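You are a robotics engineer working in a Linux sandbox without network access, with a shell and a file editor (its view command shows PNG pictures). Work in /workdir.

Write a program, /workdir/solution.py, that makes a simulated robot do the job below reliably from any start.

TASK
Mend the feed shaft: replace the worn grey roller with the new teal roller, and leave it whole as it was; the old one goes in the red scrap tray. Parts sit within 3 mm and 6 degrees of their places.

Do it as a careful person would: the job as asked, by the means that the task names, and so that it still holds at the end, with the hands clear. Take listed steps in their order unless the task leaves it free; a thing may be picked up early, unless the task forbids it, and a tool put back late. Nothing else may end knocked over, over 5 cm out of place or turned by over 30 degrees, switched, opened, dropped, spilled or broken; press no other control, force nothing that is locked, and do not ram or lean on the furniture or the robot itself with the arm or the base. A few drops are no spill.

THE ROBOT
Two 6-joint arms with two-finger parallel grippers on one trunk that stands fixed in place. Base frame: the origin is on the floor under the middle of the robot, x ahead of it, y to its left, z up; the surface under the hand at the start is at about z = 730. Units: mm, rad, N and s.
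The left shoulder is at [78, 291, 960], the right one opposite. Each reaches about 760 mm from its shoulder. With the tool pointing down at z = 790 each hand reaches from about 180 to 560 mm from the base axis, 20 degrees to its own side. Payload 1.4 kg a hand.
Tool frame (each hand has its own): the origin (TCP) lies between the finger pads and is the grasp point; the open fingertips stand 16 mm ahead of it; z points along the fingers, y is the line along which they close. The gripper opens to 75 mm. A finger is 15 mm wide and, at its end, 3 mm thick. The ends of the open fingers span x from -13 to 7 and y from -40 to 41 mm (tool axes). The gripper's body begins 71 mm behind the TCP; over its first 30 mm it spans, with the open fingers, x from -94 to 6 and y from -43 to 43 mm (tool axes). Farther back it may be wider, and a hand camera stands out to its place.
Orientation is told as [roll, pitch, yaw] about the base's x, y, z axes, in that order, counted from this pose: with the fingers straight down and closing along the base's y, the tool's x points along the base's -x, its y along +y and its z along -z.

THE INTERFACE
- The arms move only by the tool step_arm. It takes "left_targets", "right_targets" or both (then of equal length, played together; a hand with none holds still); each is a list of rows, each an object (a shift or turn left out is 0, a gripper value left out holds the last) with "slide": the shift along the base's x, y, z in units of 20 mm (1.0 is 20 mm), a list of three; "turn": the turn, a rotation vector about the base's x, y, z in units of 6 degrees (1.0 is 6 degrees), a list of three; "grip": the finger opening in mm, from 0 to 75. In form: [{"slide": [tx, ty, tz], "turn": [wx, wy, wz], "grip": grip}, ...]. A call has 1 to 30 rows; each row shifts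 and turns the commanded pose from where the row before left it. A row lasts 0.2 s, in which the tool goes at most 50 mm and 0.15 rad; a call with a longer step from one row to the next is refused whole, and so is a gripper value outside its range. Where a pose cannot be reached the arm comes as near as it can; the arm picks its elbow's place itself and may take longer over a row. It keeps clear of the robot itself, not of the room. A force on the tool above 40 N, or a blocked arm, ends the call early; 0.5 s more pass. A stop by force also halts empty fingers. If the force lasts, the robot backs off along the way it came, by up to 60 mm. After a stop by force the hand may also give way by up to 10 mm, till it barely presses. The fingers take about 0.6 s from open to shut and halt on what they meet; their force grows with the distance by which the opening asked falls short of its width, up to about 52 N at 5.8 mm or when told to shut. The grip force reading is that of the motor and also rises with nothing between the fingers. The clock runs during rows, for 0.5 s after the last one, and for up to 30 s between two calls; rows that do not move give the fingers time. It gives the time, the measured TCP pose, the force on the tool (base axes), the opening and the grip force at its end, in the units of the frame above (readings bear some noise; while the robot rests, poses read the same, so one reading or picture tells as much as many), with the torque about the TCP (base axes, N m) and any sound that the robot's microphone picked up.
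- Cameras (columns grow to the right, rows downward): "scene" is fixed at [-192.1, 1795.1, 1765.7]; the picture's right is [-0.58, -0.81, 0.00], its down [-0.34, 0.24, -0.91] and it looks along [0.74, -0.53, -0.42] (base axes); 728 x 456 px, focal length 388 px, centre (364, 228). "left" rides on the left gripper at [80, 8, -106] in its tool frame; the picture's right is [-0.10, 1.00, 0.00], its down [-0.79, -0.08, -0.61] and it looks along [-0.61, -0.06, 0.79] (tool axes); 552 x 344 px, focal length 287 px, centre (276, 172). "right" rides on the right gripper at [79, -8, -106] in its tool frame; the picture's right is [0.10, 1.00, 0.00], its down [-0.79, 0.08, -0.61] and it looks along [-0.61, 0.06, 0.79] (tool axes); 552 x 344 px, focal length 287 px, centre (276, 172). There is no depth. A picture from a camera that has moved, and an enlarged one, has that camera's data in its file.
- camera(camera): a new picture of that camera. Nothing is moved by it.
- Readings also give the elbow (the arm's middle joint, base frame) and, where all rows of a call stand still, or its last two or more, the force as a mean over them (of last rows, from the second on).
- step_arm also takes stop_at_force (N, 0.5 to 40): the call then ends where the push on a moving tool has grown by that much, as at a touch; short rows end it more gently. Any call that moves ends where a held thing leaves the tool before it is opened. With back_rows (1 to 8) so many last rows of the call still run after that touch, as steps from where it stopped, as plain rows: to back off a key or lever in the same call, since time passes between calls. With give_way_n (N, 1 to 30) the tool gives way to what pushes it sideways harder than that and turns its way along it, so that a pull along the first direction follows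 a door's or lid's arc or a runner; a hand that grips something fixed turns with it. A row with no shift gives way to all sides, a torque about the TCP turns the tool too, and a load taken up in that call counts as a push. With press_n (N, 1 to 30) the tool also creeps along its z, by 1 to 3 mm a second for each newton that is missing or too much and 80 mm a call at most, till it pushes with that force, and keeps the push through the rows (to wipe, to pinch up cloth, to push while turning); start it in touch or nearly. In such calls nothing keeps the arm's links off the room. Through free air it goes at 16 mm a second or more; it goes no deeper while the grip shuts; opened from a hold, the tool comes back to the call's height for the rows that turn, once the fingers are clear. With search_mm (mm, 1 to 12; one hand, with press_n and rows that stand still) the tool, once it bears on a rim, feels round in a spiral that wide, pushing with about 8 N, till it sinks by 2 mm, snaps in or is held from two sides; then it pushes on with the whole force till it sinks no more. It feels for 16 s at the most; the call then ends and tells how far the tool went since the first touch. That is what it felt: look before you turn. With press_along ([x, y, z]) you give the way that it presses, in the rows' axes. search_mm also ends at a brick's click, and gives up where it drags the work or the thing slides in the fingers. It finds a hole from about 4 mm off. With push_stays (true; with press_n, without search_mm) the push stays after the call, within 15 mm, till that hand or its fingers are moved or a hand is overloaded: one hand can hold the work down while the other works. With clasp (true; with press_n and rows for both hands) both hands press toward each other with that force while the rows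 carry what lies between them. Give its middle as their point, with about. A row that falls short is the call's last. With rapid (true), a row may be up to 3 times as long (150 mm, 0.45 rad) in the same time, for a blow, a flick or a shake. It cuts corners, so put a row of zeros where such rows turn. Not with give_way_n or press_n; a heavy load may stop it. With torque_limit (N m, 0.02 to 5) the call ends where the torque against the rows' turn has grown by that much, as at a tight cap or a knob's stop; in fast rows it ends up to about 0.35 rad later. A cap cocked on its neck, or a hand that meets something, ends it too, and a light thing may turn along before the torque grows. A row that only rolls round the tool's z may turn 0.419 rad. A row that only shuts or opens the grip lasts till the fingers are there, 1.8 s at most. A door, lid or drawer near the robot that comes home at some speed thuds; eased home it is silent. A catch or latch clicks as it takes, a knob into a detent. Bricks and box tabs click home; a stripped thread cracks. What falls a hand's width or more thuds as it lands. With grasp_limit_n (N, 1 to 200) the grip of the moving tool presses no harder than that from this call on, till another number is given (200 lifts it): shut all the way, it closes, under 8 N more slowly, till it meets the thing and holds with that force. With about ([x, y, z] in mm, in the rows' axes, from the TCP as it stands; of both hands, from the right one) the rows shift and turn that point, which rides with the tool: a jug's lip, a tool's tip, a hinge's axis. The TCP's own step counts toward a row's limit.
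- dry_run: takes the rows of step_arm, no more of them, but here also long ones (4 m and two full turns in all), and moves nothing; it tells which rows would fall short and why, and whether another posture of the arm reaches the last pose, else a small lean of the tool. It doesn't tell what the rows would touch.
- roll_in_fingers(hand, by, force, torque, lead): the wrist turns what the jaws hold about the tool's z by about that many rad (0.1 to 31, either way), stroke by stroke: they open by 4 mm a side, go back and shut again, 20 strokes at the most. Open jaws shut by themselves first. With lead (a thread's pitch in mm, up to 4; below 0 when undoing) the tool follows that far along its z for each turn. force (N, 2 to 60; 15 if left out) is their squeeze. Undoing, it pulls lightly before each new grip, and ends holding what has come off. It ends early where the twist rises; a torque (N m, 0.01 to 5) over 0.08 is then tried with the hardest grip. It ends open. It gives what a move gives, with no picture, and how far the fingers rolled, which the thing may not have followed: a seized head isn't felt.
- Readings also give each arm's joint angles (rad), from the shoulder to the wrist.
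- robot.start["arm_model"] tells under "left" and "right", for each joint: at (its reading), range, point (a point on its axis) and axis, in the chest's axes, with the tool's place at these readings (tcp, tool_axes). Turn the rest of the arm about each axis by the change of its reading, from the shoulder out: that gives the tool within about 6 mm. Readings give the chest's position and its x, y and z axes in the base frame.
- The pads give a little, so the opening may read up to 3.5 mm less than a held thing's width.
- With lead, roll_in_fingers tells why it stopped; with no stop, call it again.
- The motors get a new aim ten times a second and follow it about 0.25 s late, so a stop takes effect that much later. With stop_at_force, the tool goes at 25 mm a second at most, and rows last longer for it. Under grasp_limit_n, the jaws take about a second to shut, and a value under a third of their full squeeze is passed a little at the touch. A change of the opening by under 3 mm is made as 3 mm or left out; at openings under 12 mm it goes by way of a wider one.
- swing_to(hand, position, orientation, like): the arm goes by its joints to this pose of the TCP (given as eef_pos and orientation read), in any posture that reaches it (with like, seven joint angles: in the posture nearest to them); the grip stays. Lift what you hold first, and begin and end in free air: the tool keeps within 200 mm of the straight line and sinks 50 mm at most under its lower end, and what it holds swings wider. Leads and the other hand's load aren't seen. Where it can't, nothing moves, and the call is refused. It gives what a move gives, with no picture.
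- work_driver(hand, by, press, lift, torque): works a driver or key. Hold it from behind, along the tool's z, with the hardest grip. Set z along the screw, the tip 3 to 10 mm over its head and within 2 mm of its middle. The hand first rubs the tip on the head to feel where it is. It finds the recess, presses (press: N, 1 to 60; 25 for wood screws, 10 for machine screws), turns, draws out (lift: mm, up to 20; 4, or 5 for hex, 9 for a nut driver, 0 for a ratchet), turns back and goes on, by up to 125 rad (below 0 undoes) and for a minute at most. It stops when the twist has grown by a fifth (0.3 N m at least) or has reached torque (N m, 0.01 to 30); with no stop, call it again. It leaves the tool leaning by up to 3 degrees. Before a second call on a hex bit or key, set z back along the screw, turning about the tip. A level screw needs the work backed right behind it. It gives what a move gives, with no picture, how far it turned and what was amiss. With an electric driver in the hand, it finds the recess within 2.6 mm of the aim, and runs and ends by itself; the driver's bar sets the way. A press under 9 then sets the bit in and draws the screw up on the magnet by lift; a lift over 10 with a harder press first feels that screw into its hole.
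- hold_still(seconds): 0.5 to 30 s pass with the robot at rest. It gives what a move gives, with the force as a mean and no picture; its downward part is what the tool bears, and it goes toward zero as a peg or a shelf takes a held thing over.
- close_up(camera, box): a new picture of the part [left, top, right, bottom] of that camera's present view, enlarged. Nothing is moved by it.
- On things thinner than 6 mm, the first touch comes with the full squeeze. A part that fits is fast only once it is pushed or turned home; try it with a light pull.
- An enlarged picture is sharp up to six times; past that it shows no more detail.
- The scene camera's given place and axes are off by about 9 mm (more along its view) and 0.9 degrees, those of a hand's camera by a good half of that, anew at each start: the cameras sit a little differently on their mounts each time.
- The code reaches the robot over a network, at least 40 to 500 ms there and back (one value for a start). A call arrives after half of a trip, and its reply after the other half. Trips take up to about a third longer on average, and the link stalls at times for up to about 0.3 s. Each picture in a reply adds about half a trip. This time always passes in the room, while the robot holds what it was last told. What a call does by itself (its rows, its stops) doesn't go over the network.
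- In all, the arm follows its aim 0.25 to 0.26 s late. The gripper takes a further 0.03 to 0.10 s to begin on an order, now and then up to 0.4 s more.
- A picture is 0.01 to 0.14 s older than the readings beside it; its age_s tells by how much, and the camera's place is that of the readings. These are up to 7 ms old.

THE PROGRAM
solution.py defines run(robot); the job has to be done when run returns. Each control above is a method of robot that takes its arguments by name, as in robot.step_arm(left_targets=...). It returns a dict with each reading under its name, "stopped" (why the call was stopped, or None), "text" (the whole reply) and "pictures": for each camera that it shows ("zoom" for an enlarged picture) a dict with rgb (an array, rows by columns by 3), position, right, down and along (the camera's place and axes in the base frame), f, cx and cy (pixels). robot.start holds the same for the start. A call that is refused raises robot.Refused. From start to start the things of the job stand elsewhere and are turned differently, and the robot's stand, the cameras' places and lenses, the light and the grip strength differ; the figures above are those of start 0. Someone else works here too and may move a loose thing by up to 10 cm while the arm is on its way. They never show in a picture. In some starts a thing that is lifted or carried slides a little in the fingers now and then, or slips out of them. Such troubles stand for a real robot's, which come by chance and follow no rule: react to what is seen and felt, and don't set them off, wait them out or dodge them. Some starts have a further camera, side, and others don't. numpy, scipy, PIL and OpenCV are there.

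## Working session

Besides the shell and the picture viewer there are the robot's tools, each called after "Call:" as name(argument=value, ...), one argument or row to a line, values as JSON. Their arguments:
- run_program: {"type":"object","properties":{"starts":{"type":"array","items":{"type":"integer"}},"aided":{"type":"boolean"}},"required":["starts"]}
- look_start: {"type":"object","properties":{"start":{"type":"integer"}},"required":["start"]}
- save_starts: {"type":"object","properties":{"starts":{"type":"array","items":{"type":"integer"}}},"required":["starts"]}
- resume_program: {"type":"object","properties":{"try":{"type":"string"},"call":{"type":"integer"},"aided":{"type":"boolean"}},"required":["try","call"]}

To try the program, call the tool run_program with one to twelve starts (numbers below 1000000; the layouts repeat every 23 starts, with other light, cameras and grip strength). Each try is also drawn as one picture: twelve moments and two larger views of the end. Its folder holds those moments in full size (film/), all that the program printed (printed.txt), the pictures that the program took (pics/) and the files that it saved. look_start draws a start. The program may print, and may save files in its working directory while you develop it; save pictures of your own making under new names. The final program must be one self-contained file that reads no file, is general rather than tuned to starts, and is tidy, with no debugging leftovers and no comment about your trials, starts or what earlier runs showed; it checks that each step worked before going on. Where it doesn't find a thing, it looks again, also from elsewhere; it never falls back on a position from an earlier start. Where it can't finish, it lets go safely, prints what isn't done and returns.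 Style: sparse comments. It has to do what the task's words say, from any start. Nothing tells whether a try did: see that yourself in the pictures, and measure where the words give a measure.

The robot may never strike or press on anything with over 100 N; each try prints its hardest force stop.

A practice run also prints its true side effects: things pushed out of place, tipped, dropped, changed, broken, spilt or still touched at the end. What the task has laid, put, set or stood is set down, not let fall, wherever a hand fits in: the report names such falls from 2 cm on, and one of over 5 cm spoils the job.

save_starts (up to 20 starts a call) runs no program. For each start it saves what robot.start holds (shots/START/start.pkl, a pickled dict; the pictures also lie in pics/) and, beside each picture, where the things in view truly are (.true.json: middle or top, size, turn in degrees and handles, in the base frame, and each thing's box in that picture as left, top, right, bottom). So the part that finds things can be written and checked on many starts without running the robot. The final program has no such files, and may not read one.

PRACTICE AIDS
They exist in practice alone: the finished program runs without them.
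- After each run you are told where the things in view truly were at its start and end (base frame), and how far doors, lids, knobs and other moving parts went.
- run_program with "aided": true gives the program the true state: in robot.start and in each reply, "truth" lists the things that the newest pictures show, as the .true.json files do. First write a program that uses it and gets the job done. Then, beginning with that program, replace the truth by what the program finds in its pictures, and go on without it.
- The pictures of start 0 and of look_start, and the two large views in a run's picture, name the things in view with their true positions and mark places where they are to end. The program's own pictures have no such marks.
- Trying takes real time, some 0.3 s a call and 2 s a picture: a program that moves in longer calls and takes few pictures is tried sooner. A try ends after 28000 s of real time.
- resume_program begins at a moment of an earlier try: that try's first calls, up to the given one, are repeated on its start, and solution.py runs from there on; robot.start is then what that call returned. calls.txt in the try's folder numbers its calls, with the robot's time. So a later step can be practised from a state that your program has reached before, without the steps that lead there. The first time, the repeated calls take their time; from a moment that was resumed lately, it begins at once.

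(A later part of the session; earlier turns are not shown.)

```bash
cd /workdir && sed -n 200,209p src/b_shapes.py; sed -n 1,105p src/c_sight.py; cat devlib.py; cat exp_main.py; cat build.sh; nproc; free -g
```

```text
def tip_at(point, yaw, pitch):
    """The tool pose that puts the lowest corners of the fingers on either side of a point."""
    axes = attitude(yaw, pitch)
    return Pose(point - axes @ TIP, axes)


def looking_at(point, distance, yaw, pitch, ahead):
    """The tool pose whose camera has a point at that distance, and at an angle ahead of where the fingers point."""
    axes = attitude(yaw, pitch)
    return Pose(point - distance * attitude(yaw, pitch + ahead)[:, 2] - axes @ CAMERA, axes)
HUES = {"red": (3, 12, 0.6), "yellow": (39, 14, 0.56), "teal": (168, 25, 0.35), "blue": (225, 18, 0.45)}


class View:
    """A picture with the place of its camera and the grippers that may hide things in it."""

    def __init__(self, picture, camera, blocks=()):
        self.rgb = picture["rgb"]
        self.size = np.array(self.rgb.shape[1::-1])
        self.focal = picture["f"]
        self.centre = np.array([picture["cx"], picture["cy"]]) - 0.5
        self.camera, self.blocks = camera, blocks
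        self.smooth = cv2.GaussianBlur(np.float32(self.rgb), (0, 0), 0.8)

    def project(self, points):
        local = (points - self.camera.p) @ self.camera.R
        return self.centre + self.focal * local[..., :2] / np.maximum(local[..., 2:], 1)

    def ray(self, pixels):
        flat = (np.asarray(pixels, float) - self.centre) / self.focal
        return unit(np.concatenate([flat, np.ones_like(flat[..., :1])], -1) @ self.camera.R.T)

    def at_height(self, pixels, height):
        ray = self.ray(pixels)
        return self.camera.p + ray * (height - self.camera.p[2]) / np.minimum(ray[..., 2:], -1e-3)

    def grain(self, point):
        """Millimetres to a pixel at a point."""
        return (point - self.camera.p) @ self.camera.axis / self.focal

    def shows(self, points, margin=0.4):
        pixels = self.project(points)
        seen = ((pixels > 3) & (pixels < self.size - 4)).all(-1)
        for planes in self.blocks:
            near = planes[:, :3] @ self.camera.p + planes[:, 3] - margin
            far = points[seen] @ planes[:, :3].T + (planes[:, 3] - margin)
            if ((near > 0) & (far > 0)).any(-1).all():
                continue
            cross = near / (near - far + 1e-9)
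            enter, leave = np.where(far < near, cross, 0).max(-1), np.where(far > near, cross, 1).min(-1)
            seen[seen] = np.maximum(enter, 0) >= np.minimum(leave, 1)
        return seen

    def sample(self, image, pixels):
        rows = pixels.reshape(len(pixels), -1, 2).astype(np.float32)
        values = cv2.remap(image, rows, None, cv2.INTER_LINEAR, borderMode=cv2.BORDER_REPLICATE)
        return values.reshape(pixels.shape[:-1] + image.shape[2:])

    @cached_property
    def light(self):
        return 255 * (self.smooth / 255) ** 1.8

    @cached_property
    def slopes(self):
        """Edge strength from 0 to 255 across each of eight directions."""
        image = cv2.GaussianBlur(16 * np.sqrt(np.float32(self.rgb) + 5), (0, 0), 1.5)
        dx, dy = cv2.Sobel(image, -1, 1, 0) / 8, cv2.Sobel(image, -1, 0, 1) / 8
        ways = np.float32(np.arange(8) * np.pi / 8)
        across = np.array([np.sqrt(cv2.transform((dx * np.cos(a) + dy * np.sin(a)) ** 2, np.ones((1, 3)))) for a in ways])
        strength = np.maximum(across - np.roll(across, 4, 0), 0)
        return np.pad(np.uint8(255 * strength / (strength + 5)), ((0, 0), (1, 1), (1, 1)))

    @cached_property
    def colours(self):
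        hue, strength, value = cv2.split(cv2.cvtColor(self.smooth, cv2.COLOR_RGB2HSV))
        masks = {name: (np.abs((hue - middle + 180) % 360 - 180) < width) & (strength > least) & (value > 18)
                 for name, (middle, width, least) in HUES.items()}
        bright = np.percentile(value, 85)
        masks.update(black=value < 12 + 0.2 * bright, grey=strength < 0.4,
                     dark=(value < 25 + 0.5 * bright) & ((strength < 0.3) | (np.abs(hue - 225) < 50)))
        return {name: np.uint8(mask) for name, mask in masks.items()}

    @cached_property
    def oddness(self):
        """How much each pixel stands out from the surface round it, from 0 to 1."""
        around = cv2.medianBlur(np.ascontiguousarray(self.rgb, np.uint8), 71)
        return np.tanh(2 * norm(np.log((self.smooth + 12) / (around + 12.0)))).astype(np.float32)

    def shifted(self, shift):
        view = copy(self)
        view.camera = self.camera + shift
        view.blocks = [np.c_[planes[:, :3], planes[:, 3] - planes[:, :3] @ shift] for planes in self.blocks]
        return view

    def normals(self, points, tangents):
        return unit(self.project(points + 0.1 * tangents) - self.project(points))[:, ::-1] * [-1, 1]

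    def edges(self, points, tangents, reach):
        """Where the picture's edges lie next to predicted ones: pixels, normals and how clear they are."""
        pixels, normals = self.project(points), self.normals(points, tangents)
        steps = np.arange(-reach - 1, reach + 1.01, 0.5)
        line = pixels[:, None] + steps[:, None] * normals[:, None]
        beside = 2 * normals[:, None, ::-1] * [-1, 1]
        light = sum(self.sample(self.light, line + k * beside) for k in (-1, 0, 1)) / 3
        slope, steps = norm(light[:, 2:] - light[:, :-2]), steps[1:-1]
        best = np.argmax(slope * np.exp(-0.8 * (steps / reach) ** 2), 1).clip(1, len(steps) - 2)
        before, peak, after = (slope[np.arange(len(best)), best + k] for k in (-1, 0, 1))
        offset = steps[best] + 0.5 * np.clip((before - after) / np.minimum(before - 2 * peak + after, -1e-6) / 2, -1, 1)
        level = light[np.arange(len(best)), best + 1].mean(-1)
        return pixels + offset[:, None] * normals, normals, peak ** 2 / (peak ** 2 + 2 + 0.5 * level)


def seen_edges(view, shape, pose, step):
    eye = pose.inv(view.camera.p)
    points, tangents = shape(eye, step) if callable(shape) else outline(shape, eye, step)
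import pickle, time
np.set_printoptions(precision=2, suppress=True, linewidth=200)


def overlay(view, shape, pose, s=1, reach=2.5):
    im = cv2.resize((255 * (view.rgb[..., ::-1] / 255.) ** .7).astype('u1'), None, fx=s, fy=s, interpolation=cv2.INTER_CUBIC)
    P, T, _ = seen_edges(view, shape, pose, 3 * view.grain(pose.p))
    if len(P):
        q, n, w = view.edges(pose(P), T @ pose.R.T, reach); u = view.project(pose(P)); e = ((u - q) * n).sum(1)
        for a, b, c in zip(u, e, w):
            cv2.circle(im, tuple(np.round((a + .5) * s - .5).astype(int).tolist()), 1 if s > 1 else 0, (0, 255, 0) if abs(b) < 1 and c > .3 else (0, 0, 255), -1)
    return im


def sheet(ims, out, cols=3):
    h = max(i.shape[0] for i in ims); w = max(i.shape[1] for i in ims)
    M = np.zeros(((len(ims) + cols - 1) // cols * h, cols * w, 3), 'u1')
    for k, i in enumerate(ims):
        M[k // cols * h:k // cols * h + i.shape[0], k % cols * w:k % cols * w + i.shape[1]] = i
    cv2.imwrite(out, M)


def ps(p):
    return '%s tilt %s%s yaw %.0f' % (p.p.round(1), np.degrees(p.axis[:2]).round(1), '' if p.axis[2] > .9 else ' z%.2f' % p.axis[2], np.degrees(p.yaw))


NC = [0]


class Done(BaseException):
    pass


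PARTS = dict(WORN=WORN, NEW=NEW, SPACER=SPACER, FEED=FEED, GEAR=GEAR, CAP=CAP)


def dry(x):
    t = type(x).__name__
    if t == 'Pose': return ('@P', x.p, x.R)
    if t == 'Part': return ('@T', x.name)
    if t == 'Hand': return ('@H', x.side)
    if t == 'Solid': return ('@O', tuple(x))
    if t == 'TableMap': return ('@M', x.__dict__)
    if t == 'Shot': return ('@S', dry(list(x._replace(picture=dict(x.picture, rgb=None)))))
    if t == 'dict': return {dry(k): dry(v) for k, v in x.items()}
    if t in ('list', 'tuple', 'set'): return type(x)(dry(v) for v in x)
    return x


def wet(x, job=None):
    if type(x) is tuple and x and isinstance(x[0], str) and x[0][:1] == '@':
        if x[0] == '@P': return Pose(*x[1:])
        if x[0] == '@T': return next(p for p in PARTS.values() if p.name == x[1])
        if x[0] == '@H': return getattr(job, x[1])
        if x[0] == '@O': return Solid(*x[1])
        if x[0] == '@M': m = TableMap.__new__(TableMap); m.__dict__.update(x[1]); return m
        if x[0] == '@S':
            s = Shot(*wet(x[1])); s.picture['rgb'] = np.zeros((344, 552, 3), 'u1'); return s
    if type(x) is dict: return {wet(k, job): wet(v, job) for k, v in x.items()}
    if type(x) in (list, tuple, set): return type(x)(wet(v, job) for v in x)
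    return x


def state_of(c):
    return [dry({k: v for k, v in o.__dict__.items() if k not in ('robot', 'arm')}) for o in (c, c.left, c.right)]


class Spy:
    """Records every reply and state. past=(run, n): starts from that run's state after call n; robot None: replays the rest."""
    def __init__(s, robot, past=None):
        s.robot, s.states, s.past = robot, {}, []
        s.Refused = getattr(robot, 'Refused', KeyError)
        if past:
            old = pickle.load(open('/workdir/' + past[0] + '/rec.pkl', 'rb')); n = past[1]
            s.log = old[:n + 1]; s.start = s.thaw(old[0][2]); NC[0] = n
            if robot is None: s.past = old[n + 1:]
            s.job = c = Job(s); s.last = s.thaw(old[n][2])
            if n:
                s.states = {k: v for k, v in pickle.load(open('/workdir/' + past[0] + '/states.pkl', 'rb'))[0].items() if k <= n}
                for o, d in zip((c, c.left, c.right), s.states[n]): o.__dict__.update(wet(d, c))
        else:
            s.last = s.start = robot.start; s.log = [('start', {}, s.freeze(s.start))]; NC[0] = 0
            s.job = Job(s)

    def freeze(s, r):
        return dict(r, pictures={k: dict(p, rgb=cv2.imencode('.png', p['rgb'])[1].tobytes()) for k, p in r.get('pictures', {}).items()})

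    def thaw(s, r):
        return dict(r, pictures={k: dict(p, rgb=cv2.imdecode(np.frombuffer(p['rgb'], 'u1'), 1)) for k, p in r.get('pictures', {}).items()})

    def mark(s):
        s.states[NC[0]] = state_of(s.job)

    def save(s):
        pickle.dump(s.log, open('rec.pkl', 'wb'))
        pickle.dump((s.states, [(n, [(v, dry(c), b) for v, c, b in vs], dry(shape), dry(r.pose), r.quality, r.share)
                                for n, vs, shape, r in FITS if not callable(shape)]), open('states.pkl', 'wb'))

    def __getattr__(s, name):
        def call(**kw):
            while s.past and name in ('camera', 'close_up') and s.past[0][0] == 'step_arm':
                s.log.append(s.past.pop(0)); NC[0] += 1; print('  (replay skips a move)')
            if s.past and name == 'step_arm' and s.past[0][0] != name:
                print('  (replay drops a move)'); return s.thaw([x for x in s.log if x[0] == name][-1][2])
            if s.past:
                item = s.past.pop(0); r = s.thaw(item[2])
            elif s.robot is None:
                raise Done()
            else:
                r = getattr(s.robot, name)(**kw); item = (name, kw, s.freeze(r))
            s.log.append(item); NC[0] += 1; s.last = r
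            for p in r.get('pictures', {}).values(): p['call'] = NC[0]
            ex = [l for l in r['text'].split('\n') if l and not l.startswith(('left_', 'right_', 'time_s', 'chest', 'left joints', 'right joints', 'head pan', 'stops so far'))]
            if name not in ('camera', 'close_up') and (ex or r['stopped']):
                print('  !', NC[0], str(r['stopped'])[:18] if 'as was asked' in str(r['stopped']) else ' | '.join(ex).replace('; the commanded pose is now the measured one', '')[:220], [e for e in ex if 'heard' in e] if 'as was asked' in str(r['stopped']) else '')
            return r
        return call


def marking(cls, *names):
    for name in names:
        def wrapped(s, *a, _f=getattr(cls, name), **k):
            try: return _f(s, *a, **k)
            finally: (s if isinstance(s, Hand) else s.left).robot.mark()
        setattr(cls, name, wrapped)


marking(Hand, 'move', 'grip', 'close_on', 'feel_down', 'shoot')
_view_init = View.__init__


def view_init(s, picture, *a):
    _view_init(s, picture, *a); s.call = picture.get('call')


View.__init__ = view_init


def recorded(body, past=None):
    def run(robot):
        spy = Spy(robot, past); t = time.process_time()
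        try:
            body(spy.job)
        except (Done, Trouble) as e:
            import traceback; say('END', repr(e), [f.name for f in traceback.extract_tb(e.__traceback__) if f.name != 'wrapped'][2:])
        finally:
            spy.save(); say('cpu %.0f MB %d' % (time.process_time() - t, __import__('resource').getrusage(0).ru_maxrss / 1024))
    return run


QUIET = [False]


def say(*a):
    if not QUIET[0]: print('[%d]' % NC[0], *a)


def truth(robot, *names):
    return [(t['name'][-9:], t.get('centre'), t.get('yaw'), t.get('tilt')) for t in robot.last.get('truth', []) if any(n in t['name'] for n in names)]




def show(x):
    if isinstance(x, Pose): return '<' + ps(x) + '>'
    if isinstance(x, Hand): return x.side[0].upper()
    if isinstance(x, Part): return x.name.split()[-2 if 'roller' in x.name else -1]
    if isinstance(x, Grasp): return 'G(yaw %.0f pitch %.0f)' % (np.degrees(facing(x.tool)), np.degrees(np.arccos(-x.tool.axis[2])))
    if isinstance(x, float): return '%.1f' % x
    if isinstance(x, (View, list, tuple)): return type(x).__name__
    return str(x)


FITS = []


def trace(cls, *names, enter=False):
    for name in names:
        def wrapped(s, *a, _f=getattr(cls, name), _n=name, **k):
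            if enter: s.left.robot.mark(); say(_n, *map(show, a))
            n = len(FITS); r = _f(s, *a, **k)
            (s if isinstance(s, Hand) else s.left).robot.mark()
            h = next((x for x in (s,) + a if isinstance(x, Hand)), None)
            part = next((x for x in a if isinstance(x, Part)), None)
            if _n in ('gauge', 'feel_down'): c = h.robot.job; x = show(c.load_on_stand(h))
            elif _n in ('sight', 'inspect'): x = show(s.places.get(part, a[1] if _n == 'inspect' else None))
            elif _n in ('survey', 'find_stand'): x = '%s %s %d' % (show(s.stand), s.tray, len(s.stack))
            elif _n == 'find_tray': x = s.tray
            elif _n == 'see_load': x = show(h.held.inv)
            else: x = ''
            if not enter: say('  ', _n, '' if r is None or isinstance(r, View) else show(r), x, 'q', np.array([f[3].quality for f in FITS[n:]][-3:]), *(['F', h.force.round(0), 'gap', h.gap] if h else []))
            return r
        setattr(cls, name, wrapped)


_fit = fit


def fit(views, shape, *a, **k):
    r = _fit(views, shape, *a, **k); FITS.append((NC[0], [(v.call, v.camera, list(v.blocks)) for v in views], shape, r)); return r
trace(Job, 'pick', 'set_down', 'take_off', 'scrap', 'put_on', 'press_cap', 'find', 'recover', 'check', enter=True)
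trace(Job, 'see_load', 'sight', 'inspect', 'sight_stand', 'gauge', 'pull_cap', 'hold_stand', 'find_tray', 'seated', 'survey', 'find_stand')
trace(Hand, 'touch_down', 'close_on', 'feel_down')


def body(c):
    c.work(); c.finish(); say('undone', list(c.left_undone()), 'setbacks', c.setbacks)


run = recorded(body)
#!/bin/bash
# usage: build.sh [extra files appended]
cd /workdir
python3 - "$@" <<'PY'
import sys,glob
parts=[open(f).read().strip('\n') for f in sorted(glob.glob('src/*.py'))]
open('lib.py','w').write('\n\n\n'.join(parts)+'\n')
open('solution.py','w').write('\n\n\n'.join(parts+[open(f).read().strip('\n') for f in sys.argv[1:]])+'\n')
PY
python3 -c "import solution"
2
               total        used        free      shared  buff/cache   available
Mem:               3           0           3           0           0           3
Swap:              0           0           0
```

```bash
cd /workdir && cat /tmp/pl.sh; cat rp.py; cat /tmp/capv.py; cat /tmp/cap.py; cat /tmp/rd.py; cat /tmp/replay.py; ls runs | tail -30
```

```text
#!/bin/bash
# pl.sh RUN from to
grep -vE '^  ! [0-9]+ stops so far[^|]*$' /workdir/runs/$1/printed.txt | sed -E 's/ *\| stops so far: [0-9]+, the hardest at [0-9]+ N//; s/stops so far: [0-9]+, the hardest at [0-9]+ N \| //; s/  +/ /g' | awk -v a=${2:-0} -v b=${3:-9999} '{ if (match($0,/[0-9]+/) && ($0 ~ /^\[/ || $0 ~ /^ !/)) n=substr($0,RSTART,RLENGTH)+0; if (n>=a && n<=b) print }' | cut -c1-170
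"""rp.py RUN call[:k,k|:b] ... [cN] [xS] : draws the fits that RUN made at those calls to v/a.png (N columns, crop share S)."""
import sys,pickle,numpy as np
def namespace():
    G={}; exec(open('/workdir/lib.py').read()+'\n'+open('/workdir/devlib.py').read(),G); return G
def picture(G,log,call):
    p=list(log[call][2]['pictures'].values())[0]
    return dict(p,rgb=G['cv2'].imdecode(np.frombuffer(p['rgb'],'u1'),1),call=call)
if __name__=='__main__':
    G=namespace(); run=sys.argv[1]; log=pickle.load(open(run+'/rec.pkl','rb')); fits=pickle.load(open(run+'/states.pkl','rb'))[1]
    cols=next((int(a[1:]) for a in sys.argv[2:] if a[0]=='c'),3); crop=next((float(a[1:]) for a in sys.argv[2:] if a[0]=='x'),1); ims=[]
    for c in [a for a in sys.argv[2:] if a[0].isdigit()]:
        c,_,k=c.partition(':'); fs=[f for f in fits if f[0]==int(c)]
        fs=[max(fs,key=lambda f:f[4])] if k=='b' else [fs[int(x)] for x in k.split(',')] if k else fs
        for n,vs,shape,pose,q,share in fs:
            shape,pose=G['wet'](shape),G['wet'](pose)
            for call,cam,blocks in vs:
                im=G['overlay'](G['View'](picture(G,log,call),G['wet'](cam),blocks),shape,pose)
                m=int(im.shape[1]*(1-crop)/2); im=im[:,m:im.shape[1]-m].copy()
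                G['cv2'].putText(im,'%d q%.2f'%(call,q),(3,14),0,.5,(0,255,255)); ims.append(im)
            print(n,G['ps'](pose),'q %.2f share %.2f'%(q,share))
    G['sheet'](ims,'/workdir/v/a.png',min(cols,len(ims)))
import sys,pickle,numpy as np,cv2
sys.path.insert(0,'/workdir'); import rp
G=rp.namespace(); ims=[]
for a in sys.argv[1:]:
    run,cs=a.split(':'); run='runs/'+run
    log=pickle.load(open(run+'/rec.pkl','rb')); fits=pickle.load(open(run+'/states.pkl','rb'))[1]
    for c in map(int,cs.split(',')):
        n,vs,shape,pose,q,share=[f for f in fits if f[0]==c][0]; pose=G['wet'](pose); call,cam,blocks=vs[0]
        v=G['View'](rp.picture(G,log,call),G['wet'](cam),blocks); CAP=G['CAP']; seat=pose*G['Pose']([0,0,117])
        sol=CAP.solids[:1]
        f=G['_fit']([v],sol,G['hunt'](v,sol,seat,3),(1,2,.1,.001)); rel=pose.inv*f.pose
        print(run,c,G['ps'](rel),'q %.2f'%f.quality)
        u=v.project(seat([0,0,3])); r=int(22/v.grain(seat.p)); im=cv2.getRectSubPix(v.rgb[...,::-1].copy(),(2*r,2*r),tuple(map(float,u)))
        im=cv2.resize((255*(im/255.)**.7).astype('u1'),(220,220),interpolation=cv2.INTER_CUBIC)[::-1,::-1].copy()
        cv2.putText(im,'%s %d'%(run[14:],c),(3,14),0,.5,(0,255,255)); ims.append(im)
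G['sheet'](ims,'/workdir/v/a.png',7)
import pickle,sys,numpy as np
np.set_printoptions(precision=1,suppress=True,linewidth=200)
log=pickle.load(open(sys.argv[1]+'/rec.pkl','rb')); side='left'
a=int(sys.argv[2]); p0=None
for i in range(a,int(sys.argv[3])+1):
    n,kw,r=log[i]
    if n!='step_arm': continue
    p=np.array(r[side+'_eef_pos']); o=np.degrees(r[side+'_orientation'])
    if p0 is None: p0,o0=p,o; print(i,p,o)
    print(i,p-p0,o-o0,'F',np.array(r[side+'_ft_force']).round(0),r[side+'_wrist_torque'],'snap' in r['text'])
import pickle,sys,numpy as np
np.set_printoptions(precision=1,suppress=True,linewidth=200)
log=pickle.load(open(sys.argv[1]+'/rec.pkl','rb'))
side=sys.argv[4] if len(sys.argv)>4 else 'left'
for i in range(int(sys.argv[2]),int(sys.argv[3])+1):
    n,kw,r=log[i]
    if n!='step_arm': print(i,n); continue
    rows=kw.get(side+'_targets',[])
    sl=sum((np.array(x.get('slide',[0,0,0.])) for x in rows),np.zeros(3))*20; tu=sum((np.array(x.get('turn',[0,0,0.])) for x in rows),np.zeros(3))*6
    print(i,len(rows),'cmd',sl,tu,'pos',np.array(r[side+'_eef_pos']),np.degrees(r[side+'_orientation']),'F',np.array(r[side+'_ft_force']),r[side+'_wrist_torque'],'gap',r[side+'_finger_gap'],r[side+'_finger_force'],r['stopped'] or '')
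"""replay.py RUN from [to] : offline replay of current solution.py body on the recorded replies"""
import sys
G={}; exec(open('/workdir/solution.py').read(),G)
spy=G['Spy'](None,(sys.argv[1],int(sys.argv[2])))
if len(sys.argv)>3: spy.past=spy.past[:int(sys.argv[3])-int(sys.argv[2])]
try: G['body'](spy.job)
except G['Done']: pass
021_start0
021_start4
022_start0
023_start0
024_start0
025_start0
026_start0
027_start0
028_start0
029_start0
030_start0
031_start0
032_start1
033_start1
034_start1
035_start1
036_start1
037_start0
037_start2
038_start2
039_start2
040_start2
041_start10
041_start12
041_start13
041_start18
041_start2
041_start3
041_start5
041_start9
```

```bash
cd /workdir && /tmp/pl.sh 041_start3 | cut -c1-150
```

```text
[36] survey <[459. -88.3 730. ] tilt [0. 0.] yaw 126> [525.94 168.6 734. ] 5 q [0.72 0.84 0.79]
[36] find teal
[40] inspect True <[ 425.1 -291.4 737.7] tilt [-0. -0.1] yaw -116> q [0.35 0.35 0.27]
[40] take_off cap
[44] sight_stand q [0.78] F [-1. 2. 1.] gap 37.1
[52] hold_stand <[ 429.3 -105.6 758.7] tilt [41.5 21.9] z-0.57 yaw -62> q [] F [ 1. -0. 9.] gap 0.0
[53] sight_stand q [0.76] F [-1. 1. 1.] gap 37.1
[58] close_on q [] F [ 5. -4. 1.] gap 15.8
 ! 65 heard: pop 
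[65] pull_cap q [] F [-0. 1. -1.] gap 15.8
[70] set_down L <[388. -34.3 730. ] tilt [-0. -0.] yaw 135>
[72] see_load <[ 6.3 -0.8 18. ] tilt [-28.8 0.1] z-0.86 yaw 180> q [0.34 0.2 0.23] F [-0. -0. 0.] gap 15.8
 ! 74 stopped in row 8 ( []
[74] touch_down 1.3 q [] F [-0. -1. 2.] gap 16.0
[77] sight True <[389.8 -31.6 732.9] tilt [-0. -0.] yaw 135> q [0.64] F [ 2. -1. -1.] gap 36.0
[77] take_off gear
[80] sight_stand q [0.76] F [-0. -1. 1.] gap 54.0
[85] close_on q [] F [-4. 4. 0.] gap 32.8
[88] set_down L <[431.5 9.7 730.1] tilt [-0.2 -0.1] yaw 132>
[90] see_load <[ 9.5 -0.5 17.2] tilt [-28.7 0.3] z-0.87 yaw 179> q [0.66 0.74] F [-1. 0. 2.] gap 32.8
 ! 92 stopped in row 9 ( []
[92] touch_down 1.2 q [] F [-0. 0. 2.] gap 32.9
[95] sight True <[430. 11.7 731. ] tilt [-0.2 -0.2] yaw 132> q [0.77] F [ 0. 0. -2.] gap 52.9
[95] take_off feed
[98] sight_stand q [0.78] F [-0. 0. 2.] gap 43.9
[103] close_on q [] F [ 3. -3. 3.] gap 23.0
[106] set_down L <[486.9 8.7 730. ] tilt [-0.1 -0.1] yaw 146>
[108] see_load <[ 7. -0.3 22.5] tilt [-28.9 0.2] z-0.86 yaw 179> q [0.68 0.68] F [0. 0. 2.] gap 23.0
 ! 110 stopped in row 3 ( []
 ! 111 stopped in row 8 ( []
[111] touch_down 0.6 q [] F [-1. 1. 2.] gap 23.0
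[114] sight True <[482.4 3.3 730.8] tilt [-0.1 -0.2] yaw 146> q [0.82] F [ 0. -1. -2.] gap 43.0
[114] take_off spacer
[117] sight_stand q [0.78] F [-0. 1. 2.] gap 34.9
[122] close_on q [] F [ 1. -1. 2.] gap 13.9
 ! 124 stopped in row 5 ( []
[127] set_down L <[ 375.1 -131.2 730. ] tilt [-0.2 -0.1] yaw 126>
[129] see_load <[ 7.8 -0.6 18.5] tilt [-28.6 0.3] z-0.87 yaw 179> q [0.71 0.69] F [-0. -0. 1.] gap 13.9
 ! 131 stopped in row 7 ( []
 ! 132 stopped in row 3 ( []
 ! 133 stopped in row 5 ( []
[133] touch_down 3.1 q [] F [ 1. -1. 2.] gap 13.9
[136] sight True <[ 376. -135. 733.9] tilt [-0.2 -0.1] yaw 126> q [0.83] F [ 0. 0. -1.] gap 33.8
[136] take_off grey
[139] sight_stand q [0.7] F [-2. 1. 2.] gap 55.8
[144] close_on q [] F [ 2. -2. 4.] gap 34.7
[147] scrap L
[149] find_tray [530.43 166.5 734. ] q [] F [ 4. -1. 0.] gap 34.7
[150] see_load <[ 8.8 -0. 27.5] tilt [-33.8 0.2] z-0.81 yaw 180> q [0.31 0.34 0.37] F [ 4. -1. 0.] gap 34.7
[152] see_load <[ 8.9 -0.3 27.1] tilt [-33.8 0.4] z-0.81 yaw 179> q [0.29 0.2 0.31] F [-0. 0. 2.] gap 34.7
 ! 154 stopped in row 21 []
[154] touch_down -1.7 q [] F [ 2. -1. 0.] gap 34.7
[158] find_tray [532.65 166.73 734. ] q [] F [ 1. -1. 1.] gap 54.7
[158] pick R teal G(yaw -200 pitch 25)
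[162] sight True <[ 426.3 -289.1 736.8] tilt [ 0.1 -0.1] yaw -117> q [0.58] F [-1. -1. 1.] gap 55.8
[166] close_on q [] F [0. 1. 1.] gap 34.7
[168] see_load <[ 4.5 -1.2 22.7] tilt [-22.9 8.5] z-0.90 yaw 160> q [0.21 0.25 0.2 ] F [ 0. 0. -2.] gap 34.7
[168] set_down R <[430.2 77.7 730. ] tilt [-0. -0.] yaw -164>
[170] see_load <[ 3.4 -1.9 21.5] tilt [-25.3 9.9] z-0.88 yaw 160> q [0.2 0.15 0.15] F [-0. -0. 1.] gap 34.7
 ! 172 stopped in row 7 ( []
 ! 173 stopped in row 3 ( []
 ! 174 stopped in row 3 ( []
[174] touch_down 2.9 q [] F [3. 4. 2.] gap 34.7
[177] sight True <[430.1 77.5 733.3] tilt [ 0. -0.1] yaw -163> q [0.53] F [ 1. 0. -2.] gap 54.7
[177] pick L teal G(yaw -191 pitch 36)
[181] sight True <[427. 80.5 728. ] tilt [ 0. -0.1] yaw -158> q [0.44] F [0. 0. 1.] gap 54.7
[187] close_on q [] F [-1. -0. 3.] gap 34.7
[189] see_load <[10.5 -0.8 26.6] tilt [-33.6 2.9] z-0.81 yaw 175> q [0.6 0.61] F [ 0. -0. -2.] gap 34.7
[189] put_on L
[193] sight_stand q [0.94] F [ 0. -0. 1.] gap 74.9
[195] see_load <[12. -1.7 26.3] tilt [-33.7 2.3] z-0.81 yaw 176> q [0.24 0.16 0.2 ] F [ 0. -0. 0.] gap 34.7
[198] gauge <[ 4.3 0.5 131.4] tilt [-0.3 0.1] yaw -1> q [0.95 0.94 0.65] F [ 1. -0. 1.] gap 34.7
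[202] gauge <[ -0. -0.4 129.5] tilt [0.2 0.1] yaw -0> q [0.94 0.91 0.63] F [ 0. -1. 2.] gap 34.7
[203] feel_down <[ 0.7 -0.8 49.9] tilt [ 0.1 -0.1] yaw -0> q [] F [-0. 0. 2.] gap 34.7
[204] feel_down <[ 0.2 -0.3 29.8] tilt [ 0.2 -0.1] yaw -0> q [] F [-6. 4. 7.] gap 34.7
[207] sight_stand q [0.73] F [ 3. -2. -1.] gap 54.7
[207] seated True q [0.61]
[207] pick L spacer G(yaw -180 pitch 30)
[211] sight False None q [0.19] F [0. 1. 3.] gap 34.7
Setback: the spacer isn't where it was
[211] recover
[220] seated False q [0.49]
[220] find_stand <[462.3 -89.2 731. ] tilt [-0.1 0. ] yaw 126> [532.65 166.73 734. ] 1 q [0.91 0.97 0.49]
[220] find spacer
[225] inspect True <[ 366. -193.7 731.8] tilt [-0.1 -0.7] yaw -3> q [0.32 0.5 0.38]
[225] pick R spacer G(yaw 20 pitch 36)
[228] sight True <[ 364.8 -196.1 729.7] tilt [-0.1 -0.7] yaw -3> q [0.71] F [-0. 1. 1.] gap 34.7
[236] close_on q [] F [-2. -0. 2.] gap 13.9
[238] see_load <[-6.7 -2.2 18.1] tilt [31.4 11. ] z-0.81 yaw 19> q [0.77 0.8 ] F [-0. -1. -2.] gap 13.9
[238] set_down R <[448.3 64.8 730.1] tilt [ 0.4 -0.5] yaw 23>
[240] see_load <[-6. -2.2 18.8] tilt [31.4 11. ] z-0.81 yaw 19> q [0.76 0.74] F [-0. 0. 1.] gap 13.9
 ! 242 stopped in row 3 ( []
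 ! 243 stopped in row 8 ( []
[243] touch_down 2.2 q [] F [2. 2. 0.] gap 13.9
[246] sight True <[450.6 67. 733.5] tilt [ 0.4 -0.5] yaw 23> q [0.73] F [ 0. 0. -2.] gap 33.8
[246] pick L spacer G(yaw -190 pitch 30)
[250] sight True <[446.9 64.9 728.5] tilt [-0. -0.] yaw 159> q [0.87] F [1. 0. 1.] gap 34.7
[254] close_on q [] F [-2. 2. 1.] gap 13.9
[256] see_load <[ 7.7 -1.4 20.2] tilt [-28.1 4.9] z-0.87 yaw 170> q [0.7 0.7] F [ 2. -1. -2.] gap 13.9
[256] put_on L
[260] sight_stand q [0.9] F [ 0. -0. 2.] gap 74.5
[262] see_load <[ 8.3 -1.5 20.3] tilt [-28.1 4.9] z-0.87 yaw 170> q [0.7 0.69] F [ 4. -4. 0.] gap 13.9
[265] gauge <[ 2.8 -2.5 128.7] tilt [0.1 0.1] yaw 0> q [0.91 0.87 0.71] F [ 2. -4. -0.] gap 13.9
[269] gauge <[ 0.7 -2.7 130.6] tilt [0.2 0.1] yaw -0> q [0.93 0.85 0.58] F [ 1. -2. 1.] gap 13.9
[273] gauge <[ -0.3 -2. 127. ] tilt [0.1 0.2] yaw -0> q [0.9 0.87 0.46] F [ 2. -2. 1.] gap 13.9
[277] gauge <[ 0.7 2.7 128.7] tilt [0. 0.2] yaw -0> q [0.86 0.87 0.62] F [ 1. -2. 2.] gap 13.9
[281] gauge <[ -0.1 1.1 128.7] tilt [ 0.2 -0. ] yaw -0> q [0.91 0.88 0.57] F [ 1. -1. 2.] gap 13.9
 ! 282 the left tool went since the first touch: [0.0, 0.1, -0.1] 
[282] feel_down <[ 0.1 0.7 60.8] tilt [ 1.2 -0.2] yaw 0> q [] F [-2. 3. 5.] gap 13.9
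[285] sight_stand q [0.67] F [ 3. -3. -0.] gap 33.8
[285] seated True q [0.74]
[285] pick L feed G(yaw -190 pitch 30)
[289] sight True <[483.4 6. 729.8] tilt [ 0. -0.1] yaw 165> q [0.85] F [-1. 0. 1.] gap 43.9
[293] close_on q [] F [-1. 1. 4.] gap 22.9
[295] see_load <[ 7. -1.2 23.1] tilt [-27.9 5.2] z-0.87 yaw 169> q [0.65 0.71] F [-0. 0. -2.] gap 22.9
[295] put_on L
[299] sight_stand q [0.83] F [ 1. -0. 2.] gap 74.5
[301] see_load <[ 7.7 -2. 23.2] tilt [-27.9 5.2] z-0.87 yaw 169> q [0.63 0.67] F [-4. 4. -1.] gap 22.9
[304] gauge <[ 2.3 -1.7 132.3] tilt [-0. 0.4] yaw 0> q [0.87 0.83 0.66] F [-4. 2. 0.] gap 22.9
[308] gauge <[ 0.1 -1.5 127.6] tilt [-0.3 0.1] yaw -0> q [0.88 0.8 0.61] F [1. 0. 1.] gap 22.9
 ! 309 the left tool went since the first touch: [-0.1, -0.3, -46.0] | stopped in row 3 (left hand): it sank and bears again, or is held from two side
[309] feel_down <[-0.2 1.1 77.1] tilt [ 0.2 -0.3] yaw -0> q [] F [-0. 0. 1.] gap 22.9
[312] sight_stand q [0.76] F [ 5. -3. 0.] gap 42.8
[312] seated True q [0.81]
[312] pick L gear G(yaw -190 pitch 30)
[316] sight True <[431.2 13.1 729.8] tilt [-0.2 -0.2] yaw 132> q [0.65] F [-0. 0. 1.] gap 53.8
[322] close_on q [] F [-1. 1. 2.] gap 32.0
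[324] see_load <[ 7.5 -1.7 18.3] tilt [-28.4 4.9] z-0.86 yaw 170> q [0.71 0.78] F [-0. 0. -2.] gap 32.0
[324] put_on L
[328] sight_stand q [0.69] F [1. 0. 2.] gap 74.5
[330] see_load <[ 9. -2.1 18.5] tilt [-28.4 4.9] z-0.86 yaw 170> q [0.23 0.29 0.36] F [-3. 3. -1.] gap 32.0
[333] gauge <[ 5.6 -0.2 129. ] tilt [-0.4 -0.1] yaw 0> q [0.73 0.69 0.59] F [ 2. -1. -2.] gap 32.0
[337] gauge <[ -2.4 -0.8 131.7] tilt [0.2 0. ] yaw -0> q [0.76 0.66 0.61] F [0. 0. 1.] gap 32.0
[341] gauge <[ 1.7 -0.7 127. ] tilt [-0.1 0.1] yaw 0> q [0.76 0.7 0.6 ] F [ 3. -2. 1.] gap 32.0
[345] gauge <[ 0.4 -0.5 130.3] tilt [0.2 0.1] yaw -0> q [0.73 0.67 0.65] F [-1. 1. 1.] gap 32.0
 ! 346 the left tool went since the first touch: [0.2, -0.2, 0.1] 
[346] feel_down <[ 0.5 -1.8 100.6] tilt [-0.1 0.1] yaw -0> q [] F [-5. 4. 8.] gap 32.0
[349] sight_stand q [0.73] F [ 3. -4. -0.] gap 52.0
[349] seated True q [0.83]
[349] pick L cap G(yaw -190 pitch 30)
[353] sight True <[389.7 -29.3 733.1] tilt [-0. 0.] yaw 145> q [0.65] F [ 0. -0. 2.] gap 37.1
[359] close_on q [] F [-2. 2. 1.] gap 15.5
[361] see_load <[ 5.4 -0.8 20.3] tilt [-28.2 5.2] z-0.87 yaw 169> q [0.87 0.86] F [ 0. 0. -1.] gap 15.5
[361] put_on L
[365] sight_stand q [0.77] F [1. 0. 2.] gap 74.5
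[367] see_load <[ 6.2 -1.3 20.4] tilt [-28.2 5.2] z-0.87 yaw 169> q [0.94 0.95] F [ 0. -0. 1.] gap 15.5
[370] gauge <[ -1.7 -0.2 128.5] tilt [-0.2 0.1] yaw 0> q [0.7 0.78 0.88] F [ 3. -2. 1.] gap 15.5
[374] gauge <[ 0.2 0.2 126.8] tilt [-0.1 0.1] yaw 0> q [0.68 0.75 0.78] F [ 3. -2. 1.] gap 15.5
 ! 375 the left tool went since the first touch: [0.0, 0.4, -4.1] 
[375] feel_down <[ 0. -0.1 117.3] tilt [0.1 0.2] yaw -1> q [] F [-6. 7. 4.] gap 15.5
[378] sight_stand q [0.67] F [ 4. -3. -1.] gap 35.5
[378] seated True q [0.83]
[378] press_cap L
[382] sight_stand q [0.74] F [-2. 2. -0.] gap 0.0
 ! 387 heard: snap 
[389] check
[394] find_stand <[462.6 -89.3 732.5] tilt [-0.1 0.2] yaw 126> [532.65 166.73 734. ] 5 q [0.91 0.88]
[396] find_tray [532.18 166.17 734. ] q [] F [ 4. -0. 1.] gap 75.1
[401] undone [] setbacks 1
[401] cpu 56 MB 306
```

```bash
cd /workdir && /tmp/pl.sh 041_start9 260 720 | cut -c1-140
```

```text
[262] see_load <[-4.2 9.4 27.3] tilt [ 0.2 -33.9] z-0.81 yaw -90> q [0.23 0.22 0.22] F [0. 0. 2.] gap 27.5
 ! 264 stopped in row 10 []
[264] touch_down -2.0 q [] F [-2. -1. 0.] gap 27.5
[267] sight True <[401.1 -10.5 728. ] tilt [0. 0.] yaw 120> q [0.62] F [ 2. 2. -1.] gap 47.5
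[267] pick L teal G(yaw -180 pitch 10)
[271] sight False None q [0.2] F [ 0. -0. 2.] gap 55.8
Setback: the new teal roller isn't where it was
[271] recover
[280] seated False q [0.19]
[280] find_stand <[430. 73.2 729.4] tilt [ 0.3 -0. ] yaw -165> [285.12 199.05 734. ] 0 q [1. 0.95 0.19]
[280] find teal
[285] inspect True <[351.1 27.3 727. ] tilt [-6.3 -8.9] yaw 150> q [0.21 0.35 0.24]
[285] pick L teal G(yaw -246 pitch 5)
[289] sight True <[348.3 31. 730.8] tilt [-6.9 -8.5] yaw 147> q [0.41] F [ 0. -0. 0.] gap 55.8
[295] close_on q [] F [-2. 5. 2.] gap 32.2
[297] see_load <[-3.2 -0.6 23.4] tilt [5.5 1.8] z-0.99 yaw -78> q [0.42 0.21 0.21] F [ 1. -1. -1.] gap 32.2
[297] set_down L <[402.5 186.5 731. ] tilt [-1.7 -5.2] yaw -133>
[299] see_load <[-3.2 -0.6 23.4] tilt [5.5 1.8] z-0.99 yaw -78> q [0.25 0.13 0.16] F [-2. -0. 1.] gap 32.2
 ! 301 stopped in row 9 ( []
[301] touch_down -0.2 q [] F [-2. 1. 2.] gap 32.2
[304] sight True <[409.1 186.7 730.7] tilt [-1.7 -5.2] yaw -133> q [0.4] F [ 0. -0. -2.] gap 52.1
[304] pick L teal G(yaw 90 pitch 36)
[307] sight True <[409.7 186.7 728.9] tilt [-1.6 -5.2] yaw -132> q [0.42] F [-0. 0. 3.] gap 48.1
[311] close_on q [] F [-0. 0. 4.] gap 27.6
[313] see_load <[-4.1 -8.1 25.7] tilt [ 0.2 33.2] z-0.82 yaw 89> q [0.25 0.31 0.31] F [-0. -1. -3.] gap 27.6
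[313] put_on L
[317] sight_stand q [0.93] F [ 0. -1. 1.] gap 74.5
[319] see_load <[-4.7 -7.6 25.6] tilt [-0.1 33.2] z-0.82 yaw 89> q [0.24 0.35 0.34] F [-1. 1. 2.] gap 27.6
[322] gauge <[ -2.7 0.6 132.8] tilt [0. 0.5] yaw -0> q [0.9 0.94 0.61] F [ 1. -0. 0.] gap 27.6
[326] gauge <[ -1.3 -0.8 130.3] tilt [0.1 0.5] yaw -0> q [0.87 0.93 0.53] F [-1. -0. 1.] gap 27.6
 ! 327 the left tool went since the first touch: [0.3, -0.2, -2.1] 
[327] feel_down <[ 0.6 2.2 104.6] tilt [ 2. -1.4] yaw 1> q [] F [-0. -0. 6.] gap 27.6
[328] feel_down <[ 0.3 1.6 103.8] tilt [ 1.8 -1.5] yaw 0> q [] F [-1. 0. 5.] gap 27.6
[330] feel_down <[ 1.8 2.9 101.8] tilt [ 1.8 -1.5] yaw -0> q [] F [ 1. -0. 8.] gap 27.6
[332] feel_down <[ 2.4 3.4 100.1] tilt [ 1.6 -1.8] yaw 0> q [] F [-0. 0. 9.] gap 27.6
[334] feel_down <[ 3.2 5.7 97.2] tilt [ 1.3 -2.3] yaw 0> q [] F [-0. 0. 12.] gap 27.6
[337] sight_stand q [0.81] F [ 3. -2. -2.] gap 47.6
[337] seated True q [0.65]
[337] pick L spacer G(yaw -230 pitch 30)
[341] sight True <[321.8 69.6 731. ] tilt [0. 0.] yaw 178> q [0.94] F [ 0. -1. 3.] gap 34.6
[349] close_on q [] F [ 0. -1. 2.] gap 13.7
[351] see_load <[ 4.1 -5.2 18.8] tilt [-18.6 22. ] z-0.86 yaw 131> q [0.74 0.75] F [ 1. 1. -1.] gap 13.7
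[351] put_on L
[355] sight_stand q [0.84] F [0. 1. 2.] gap 74.5
[357] see_load <[ 3.9 -4.9 18.8] tilt [-18.6 21.9] z-0.86 yaw 131> q [0.73 0.74] F [-1. 1. 0.] gap 13.7
[360] gauge <[ -2. 0.4 133.3] tilt [-0.1 -0.4] yaw -0> q [0.81 0.82 0.53] F [-0. 2. 1.] gap 13.6
[364] gauge <[ -0.2 -0.2 125.8] tilt [-0.1 -0.3] yaw -0> q [0.8 0.81 0.58] F [-1. 2. -0.] gap 13.6
 ! 365 the left tool went since the first touch: [0.1, 0.1, -0.2] 
[365] feel_down <[ 0.1 0.2 60.4] tilt [ 0.6 -1.2] yaw -0> q [] F [0. 1. 8.] gap 13.6
[368] sight_stand q [0.66] F [ 2. -2. -0.] gap 33.6
[368] seated True q [0.68]
[368] pick L feed G(yaw -230 pitch 30)
[372] sight True <[471.1 -39.4 730.2] tilt [0.1 0. ] yaw -169> q [0.9] F [0. 1. 2.] gap 43.6
[378] close_on q [] F [-0. 1. 2.] gap 23.0
[380] see_load <[ 3.9 -4.8 24.8] tilt [-18.7 21.9] z-0.86 yaw 131> q [0.72 0.7 ] F [-0. -1. -3.] gap 23.0
[380] put_on L
[384] sight_stand q [0.86] F [-1. -1. 2.] gap 74.5
[386] see_load <[ 4. -4.8 24.9] tilt [-18.7 21.9] z-0.86 yaw 131> q [0.71 0.71] F [0. 1. 1.] gap 23.0
[389] gauge <[ -0.6 0.4 131.7] tilt [-0.4 -0.2] yaw 0> q [0.84 0.84 0.57] F [-2. 2. 1.] gap 23.0
[393] gauge <[ 0.8 0.8 129.9] tilt [-0.2 -0.2] yaw -0> q [0.82 0.84 0.57] F [1. 1. 1.] gap 23.0
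 ! 394 the left tool went since the first touch: [1.0, 0.4, -46.3] | stopped in row 3 (left hand): it sank and bears again, or is held from 
[394] feel_down <[ 0.7 -0.6 77.8] tilt [-0.3 0.9] yaw 0> q [] F [-1. 0. 3.] gap 23.0
[397] sight_stand q [0.67] F [ 2. -3. -1.] gap 43.0
[397] seated True q [0.88]
[397] pick L gear G(yaw -220 pitch 30)
[401] sight False None q [0.2] F [-4. 3. 1.] gap 54.0
Setback: the gear isn't where it was
[401] recover
 ! 402 left hand out of reach, approached as far as the arm can: row 2 (row 2: the arm is stretched; short by 8.0 mm and 0.0 rad) | stopped 
[410] seated False q [0.31]
[410] find_stand <[431.3 67.9 729.3] tilt [0.4 0.5] yaw -165> [285.12 199.05 734. ] 3 q [0.94 0.95 0.31]
[410] find gear
[415] inspect True <[595.9 10.1 739.7] tilt [-0. -0.] yaw 14> q [0.46 0.35 0.21]
[415] pick L gear G(yaw 10 pitch 52)
[418] sight True <[597.9 13.5 739.8] tilt [-0. -0.] yaw 14> q [0.74] F [ 0. -1. 1.] gap 54.0
[424] close_on q [] F [ 2. -2. -1.] gap 31.9
[426] see_load <[-5.3 -1.1 15.1] tilt [49. 8.4] z-0.50 yaw 9> q [0.75 0.96] F [ 0. -0. -1.] gap 31.8
[426] set_down L <[571.3 11.9 739. ] tilt [0. 0.] yaw -79>
[428] see_load <[-5.4 -0.1 14.9] tilt [49. 8.4] z-0.50 yaw 9> q [0.93 0.96] F [ 1. -1. 1.] gap 31.8
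 ! 430 stopped in row 2 ( []
 ! 431 stopped in row 7 ( []
[431] touch_down 2.6 q [] F [-1. 0. 1.] gap 31.8
[434] sight True <[572.2 11.7 740.4] tilt [ 0. -0.] yaw -79> q [0.93] F [ 3. -2. -1.] gap 51.8
[434] pick L gear G(yaw 80 pitch 30)
[437] sight True <[574.6 12.4 739.3] tilt [ 0. -0.] yaw -79> q [0.69] F [-8. 5. 0.] gap 54.8
[445] close_on q [] F [-4. 5. 1.] gap 32.4
[447] see_load <[ -2.3 -15.1 10.5] tilt [ 9.2 53.1] z-0.34 yaw 80> q [0.44 0.67 0.37] F [-5. 4. -0.] gap 32.4
[447] put_on L
[451] sight_stand q [0.72] F [-0. 1. 1.] gap 74.5
[453] see_load <[ -4.2 -17.1 10. ] tilt [ 9.2 53.1] z-0.34 yaw 80> q [0.79 0.47] F [ 2. -0. 0.] gap 32.4
[456] gauge <[ -6.7 -2.5 134.6] tilt [0.1 0.7] yaw -0> q [0.73 0.77 0.75] F [-1. 0. 1.] gap 32.4
[460] gauge <[ -0.7 1.8 128.7] tilt [-0.3 0.3] yaw -0> q [0.83 0.78 0.71] F [0. 1. 2.] gap 32.4
[464] gauge <[ 2. 0.5 128.9] tilt [-0.1 0.1] yaw -0> q [0.81 0.76 0.75] F [-1. 1. 1.] gap 32.4
[468] gauge <[ 1.6 4.8 129.2] tilt [-0.1 0.2] yaw 0> q [0.78 0.77 0.8 ] F [-0. 0. 2.] gap 32.4
[472] gauge <[ 0.8 4. 129.3] tilt [-0. 0.4] yaw 0> q [0.84 0.77 0.72] F [1. 0. 1.] gap 32.4
 ! 473 the left tool went since the first touch: [0.1, -0.3, -1.7] 
[473] feel_down <[ 3. 6.3 123.4] tilt [ 1.1 -5.4] yaw -3> q [] F [1. 1. 8.] gap 32.4
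[475] see_load <[ -3.2 -25.6 8.4] tilt [ 9.2 53.1] z-0.34 yaw 80> q [0.39 0.55 0.57] F [-0. -0. -2.] gap 32.4
[478] gauge <[ -5.9 -6.1 122. ] tilt [-0.8 3.4] yaw 2> q [0.78 0.8 0.68] F [-1. -0. -2.] gap 32.4
[482] gauge <[ -4.7 -4. 123.1] tilt [-0.1 2.1] yaw 1> q [0.73 0.78 0.71] F [-0. -0. 1.] gap 32.4
[486] gauge <[ -1.7 -3.6 123.9] tilt [0.1 0.4] yaw 0> q [0.72 0.79 0.7 ] F [-1. 1. 2.] gap 32.4
[490] gauge <[ 0.4 -1.6 128.1] tilt [0.1 0.2] yaw -0> q [0.7 0.77 0.64] F [-1. 1. 0.] gap 32.4
 ! 491 the left tool went since the first touch: [-0.3, 13.9, -26.5] | stopped in row 3 (left hand): it sank and bears again, or is held fro
[491] feel_down <[ -1. -12.7 97.2] tilt [-0.4 -2. ] yaw -1> q [] F [-1. 3. 2.] gap 32.2
[494] sight_stand q [0.61] F [ 2. 0. -1.] gap 52.2
[494] seated False q [0.36]
Setback: the gear isn't on its seat
[494] recover
[504] seated False q [0.37]
[504] find_stand <[429.8 68.1 728.8] tilt [0.4 0. ] yaw -165> [285.12 199.05 734. ] 3 q [0.94 0.92 0.37]
[504] find gear
[513] inspect False [427.44 68.66 741. ] q []
[532] inspect False [380. 75. 739.] q [0.55 0.14 0.19]
[536] inspect False [419. 117. 739.] q [0.45 0.18 0.42]
[543] inspect False [443. 18. 739.] q [0.16 0.37 0.24]
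[548] inspect False [386. 42. 739.] q [0.22 0.24 0.23]
[552] inspect False [452. 114. 739.] q [0.49 0.45 0.35]
Setback: the gear wasn't found
[552] recover
[561] seated False q [0.31]
[561] find_stand <[430.5 67.9 728.8] tilt [0.3 0. ] yaw -165> [285.12 199.05 734. ] 3 q [0.95 0.92 0.31]
[561] find gear
[570] inspect False [427.44 68.66 741. ] q []
[589] inspect False [380. 54. 739.] q [0.28 0.15 0.23]
[593] inspect False [410. 114. 739.] q [0.22 0.23 0.21]
[600] inspect False [434. 18. 739.] q [0.27 0.15 0.21]
[605] inspect False [383. 87. 739.] q [0.2 0.29 0.26]
[609] inspect False [443. 117. 739.] q [0.2 0.33 0.28]
Setback: the gear wasn't found
[609] recover
[618] seated False q [0.31]
[618] find_stand <[430.7 67.8 729. ] tilt [0.3 0. ] yaw -165> [285.12 199.05 734. ] 3 q [0.95 0.93 0.31]
[618] find gear
[627] inspect False [427.44 68.66 741. ] q []
[646] inspect False [410. 114. 739.] q [0.28 0.21 0.29]
[650] inspect False [386. 45. 739.] q [0.25 0.2 0.25]
[654] inspect False [383. 84. 739.] q [0.18 0.24 0.21]
[661] inspect True <[434.6 35.5 736.8] tilt [ 0.2 -57.3] z-0.00 yaw 90> q [0.41 0.24 0.25]
Setback: the gear is out of reach
[661] recover
[671] find_stand <[429.6 68.5 728.8] tilt [0.5 0. ] yaw -165> [285.12 199.05 734. ] 3 q [0.95 0.93]
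Setback: the gear is out of reach
[671] recover
[680] find_stand <[431.4 67.9 729.7] tilt [0.2 0. ] yaw -165> [285.12 199.05 734. ] 3 q [0.95 0.95]
Setback: the gear is out of reach
[685] undone ["the gear isn't on the shaft", "the cap isn't on the shaft"] setbacks 12
[685] cpu 128 MB 319
```

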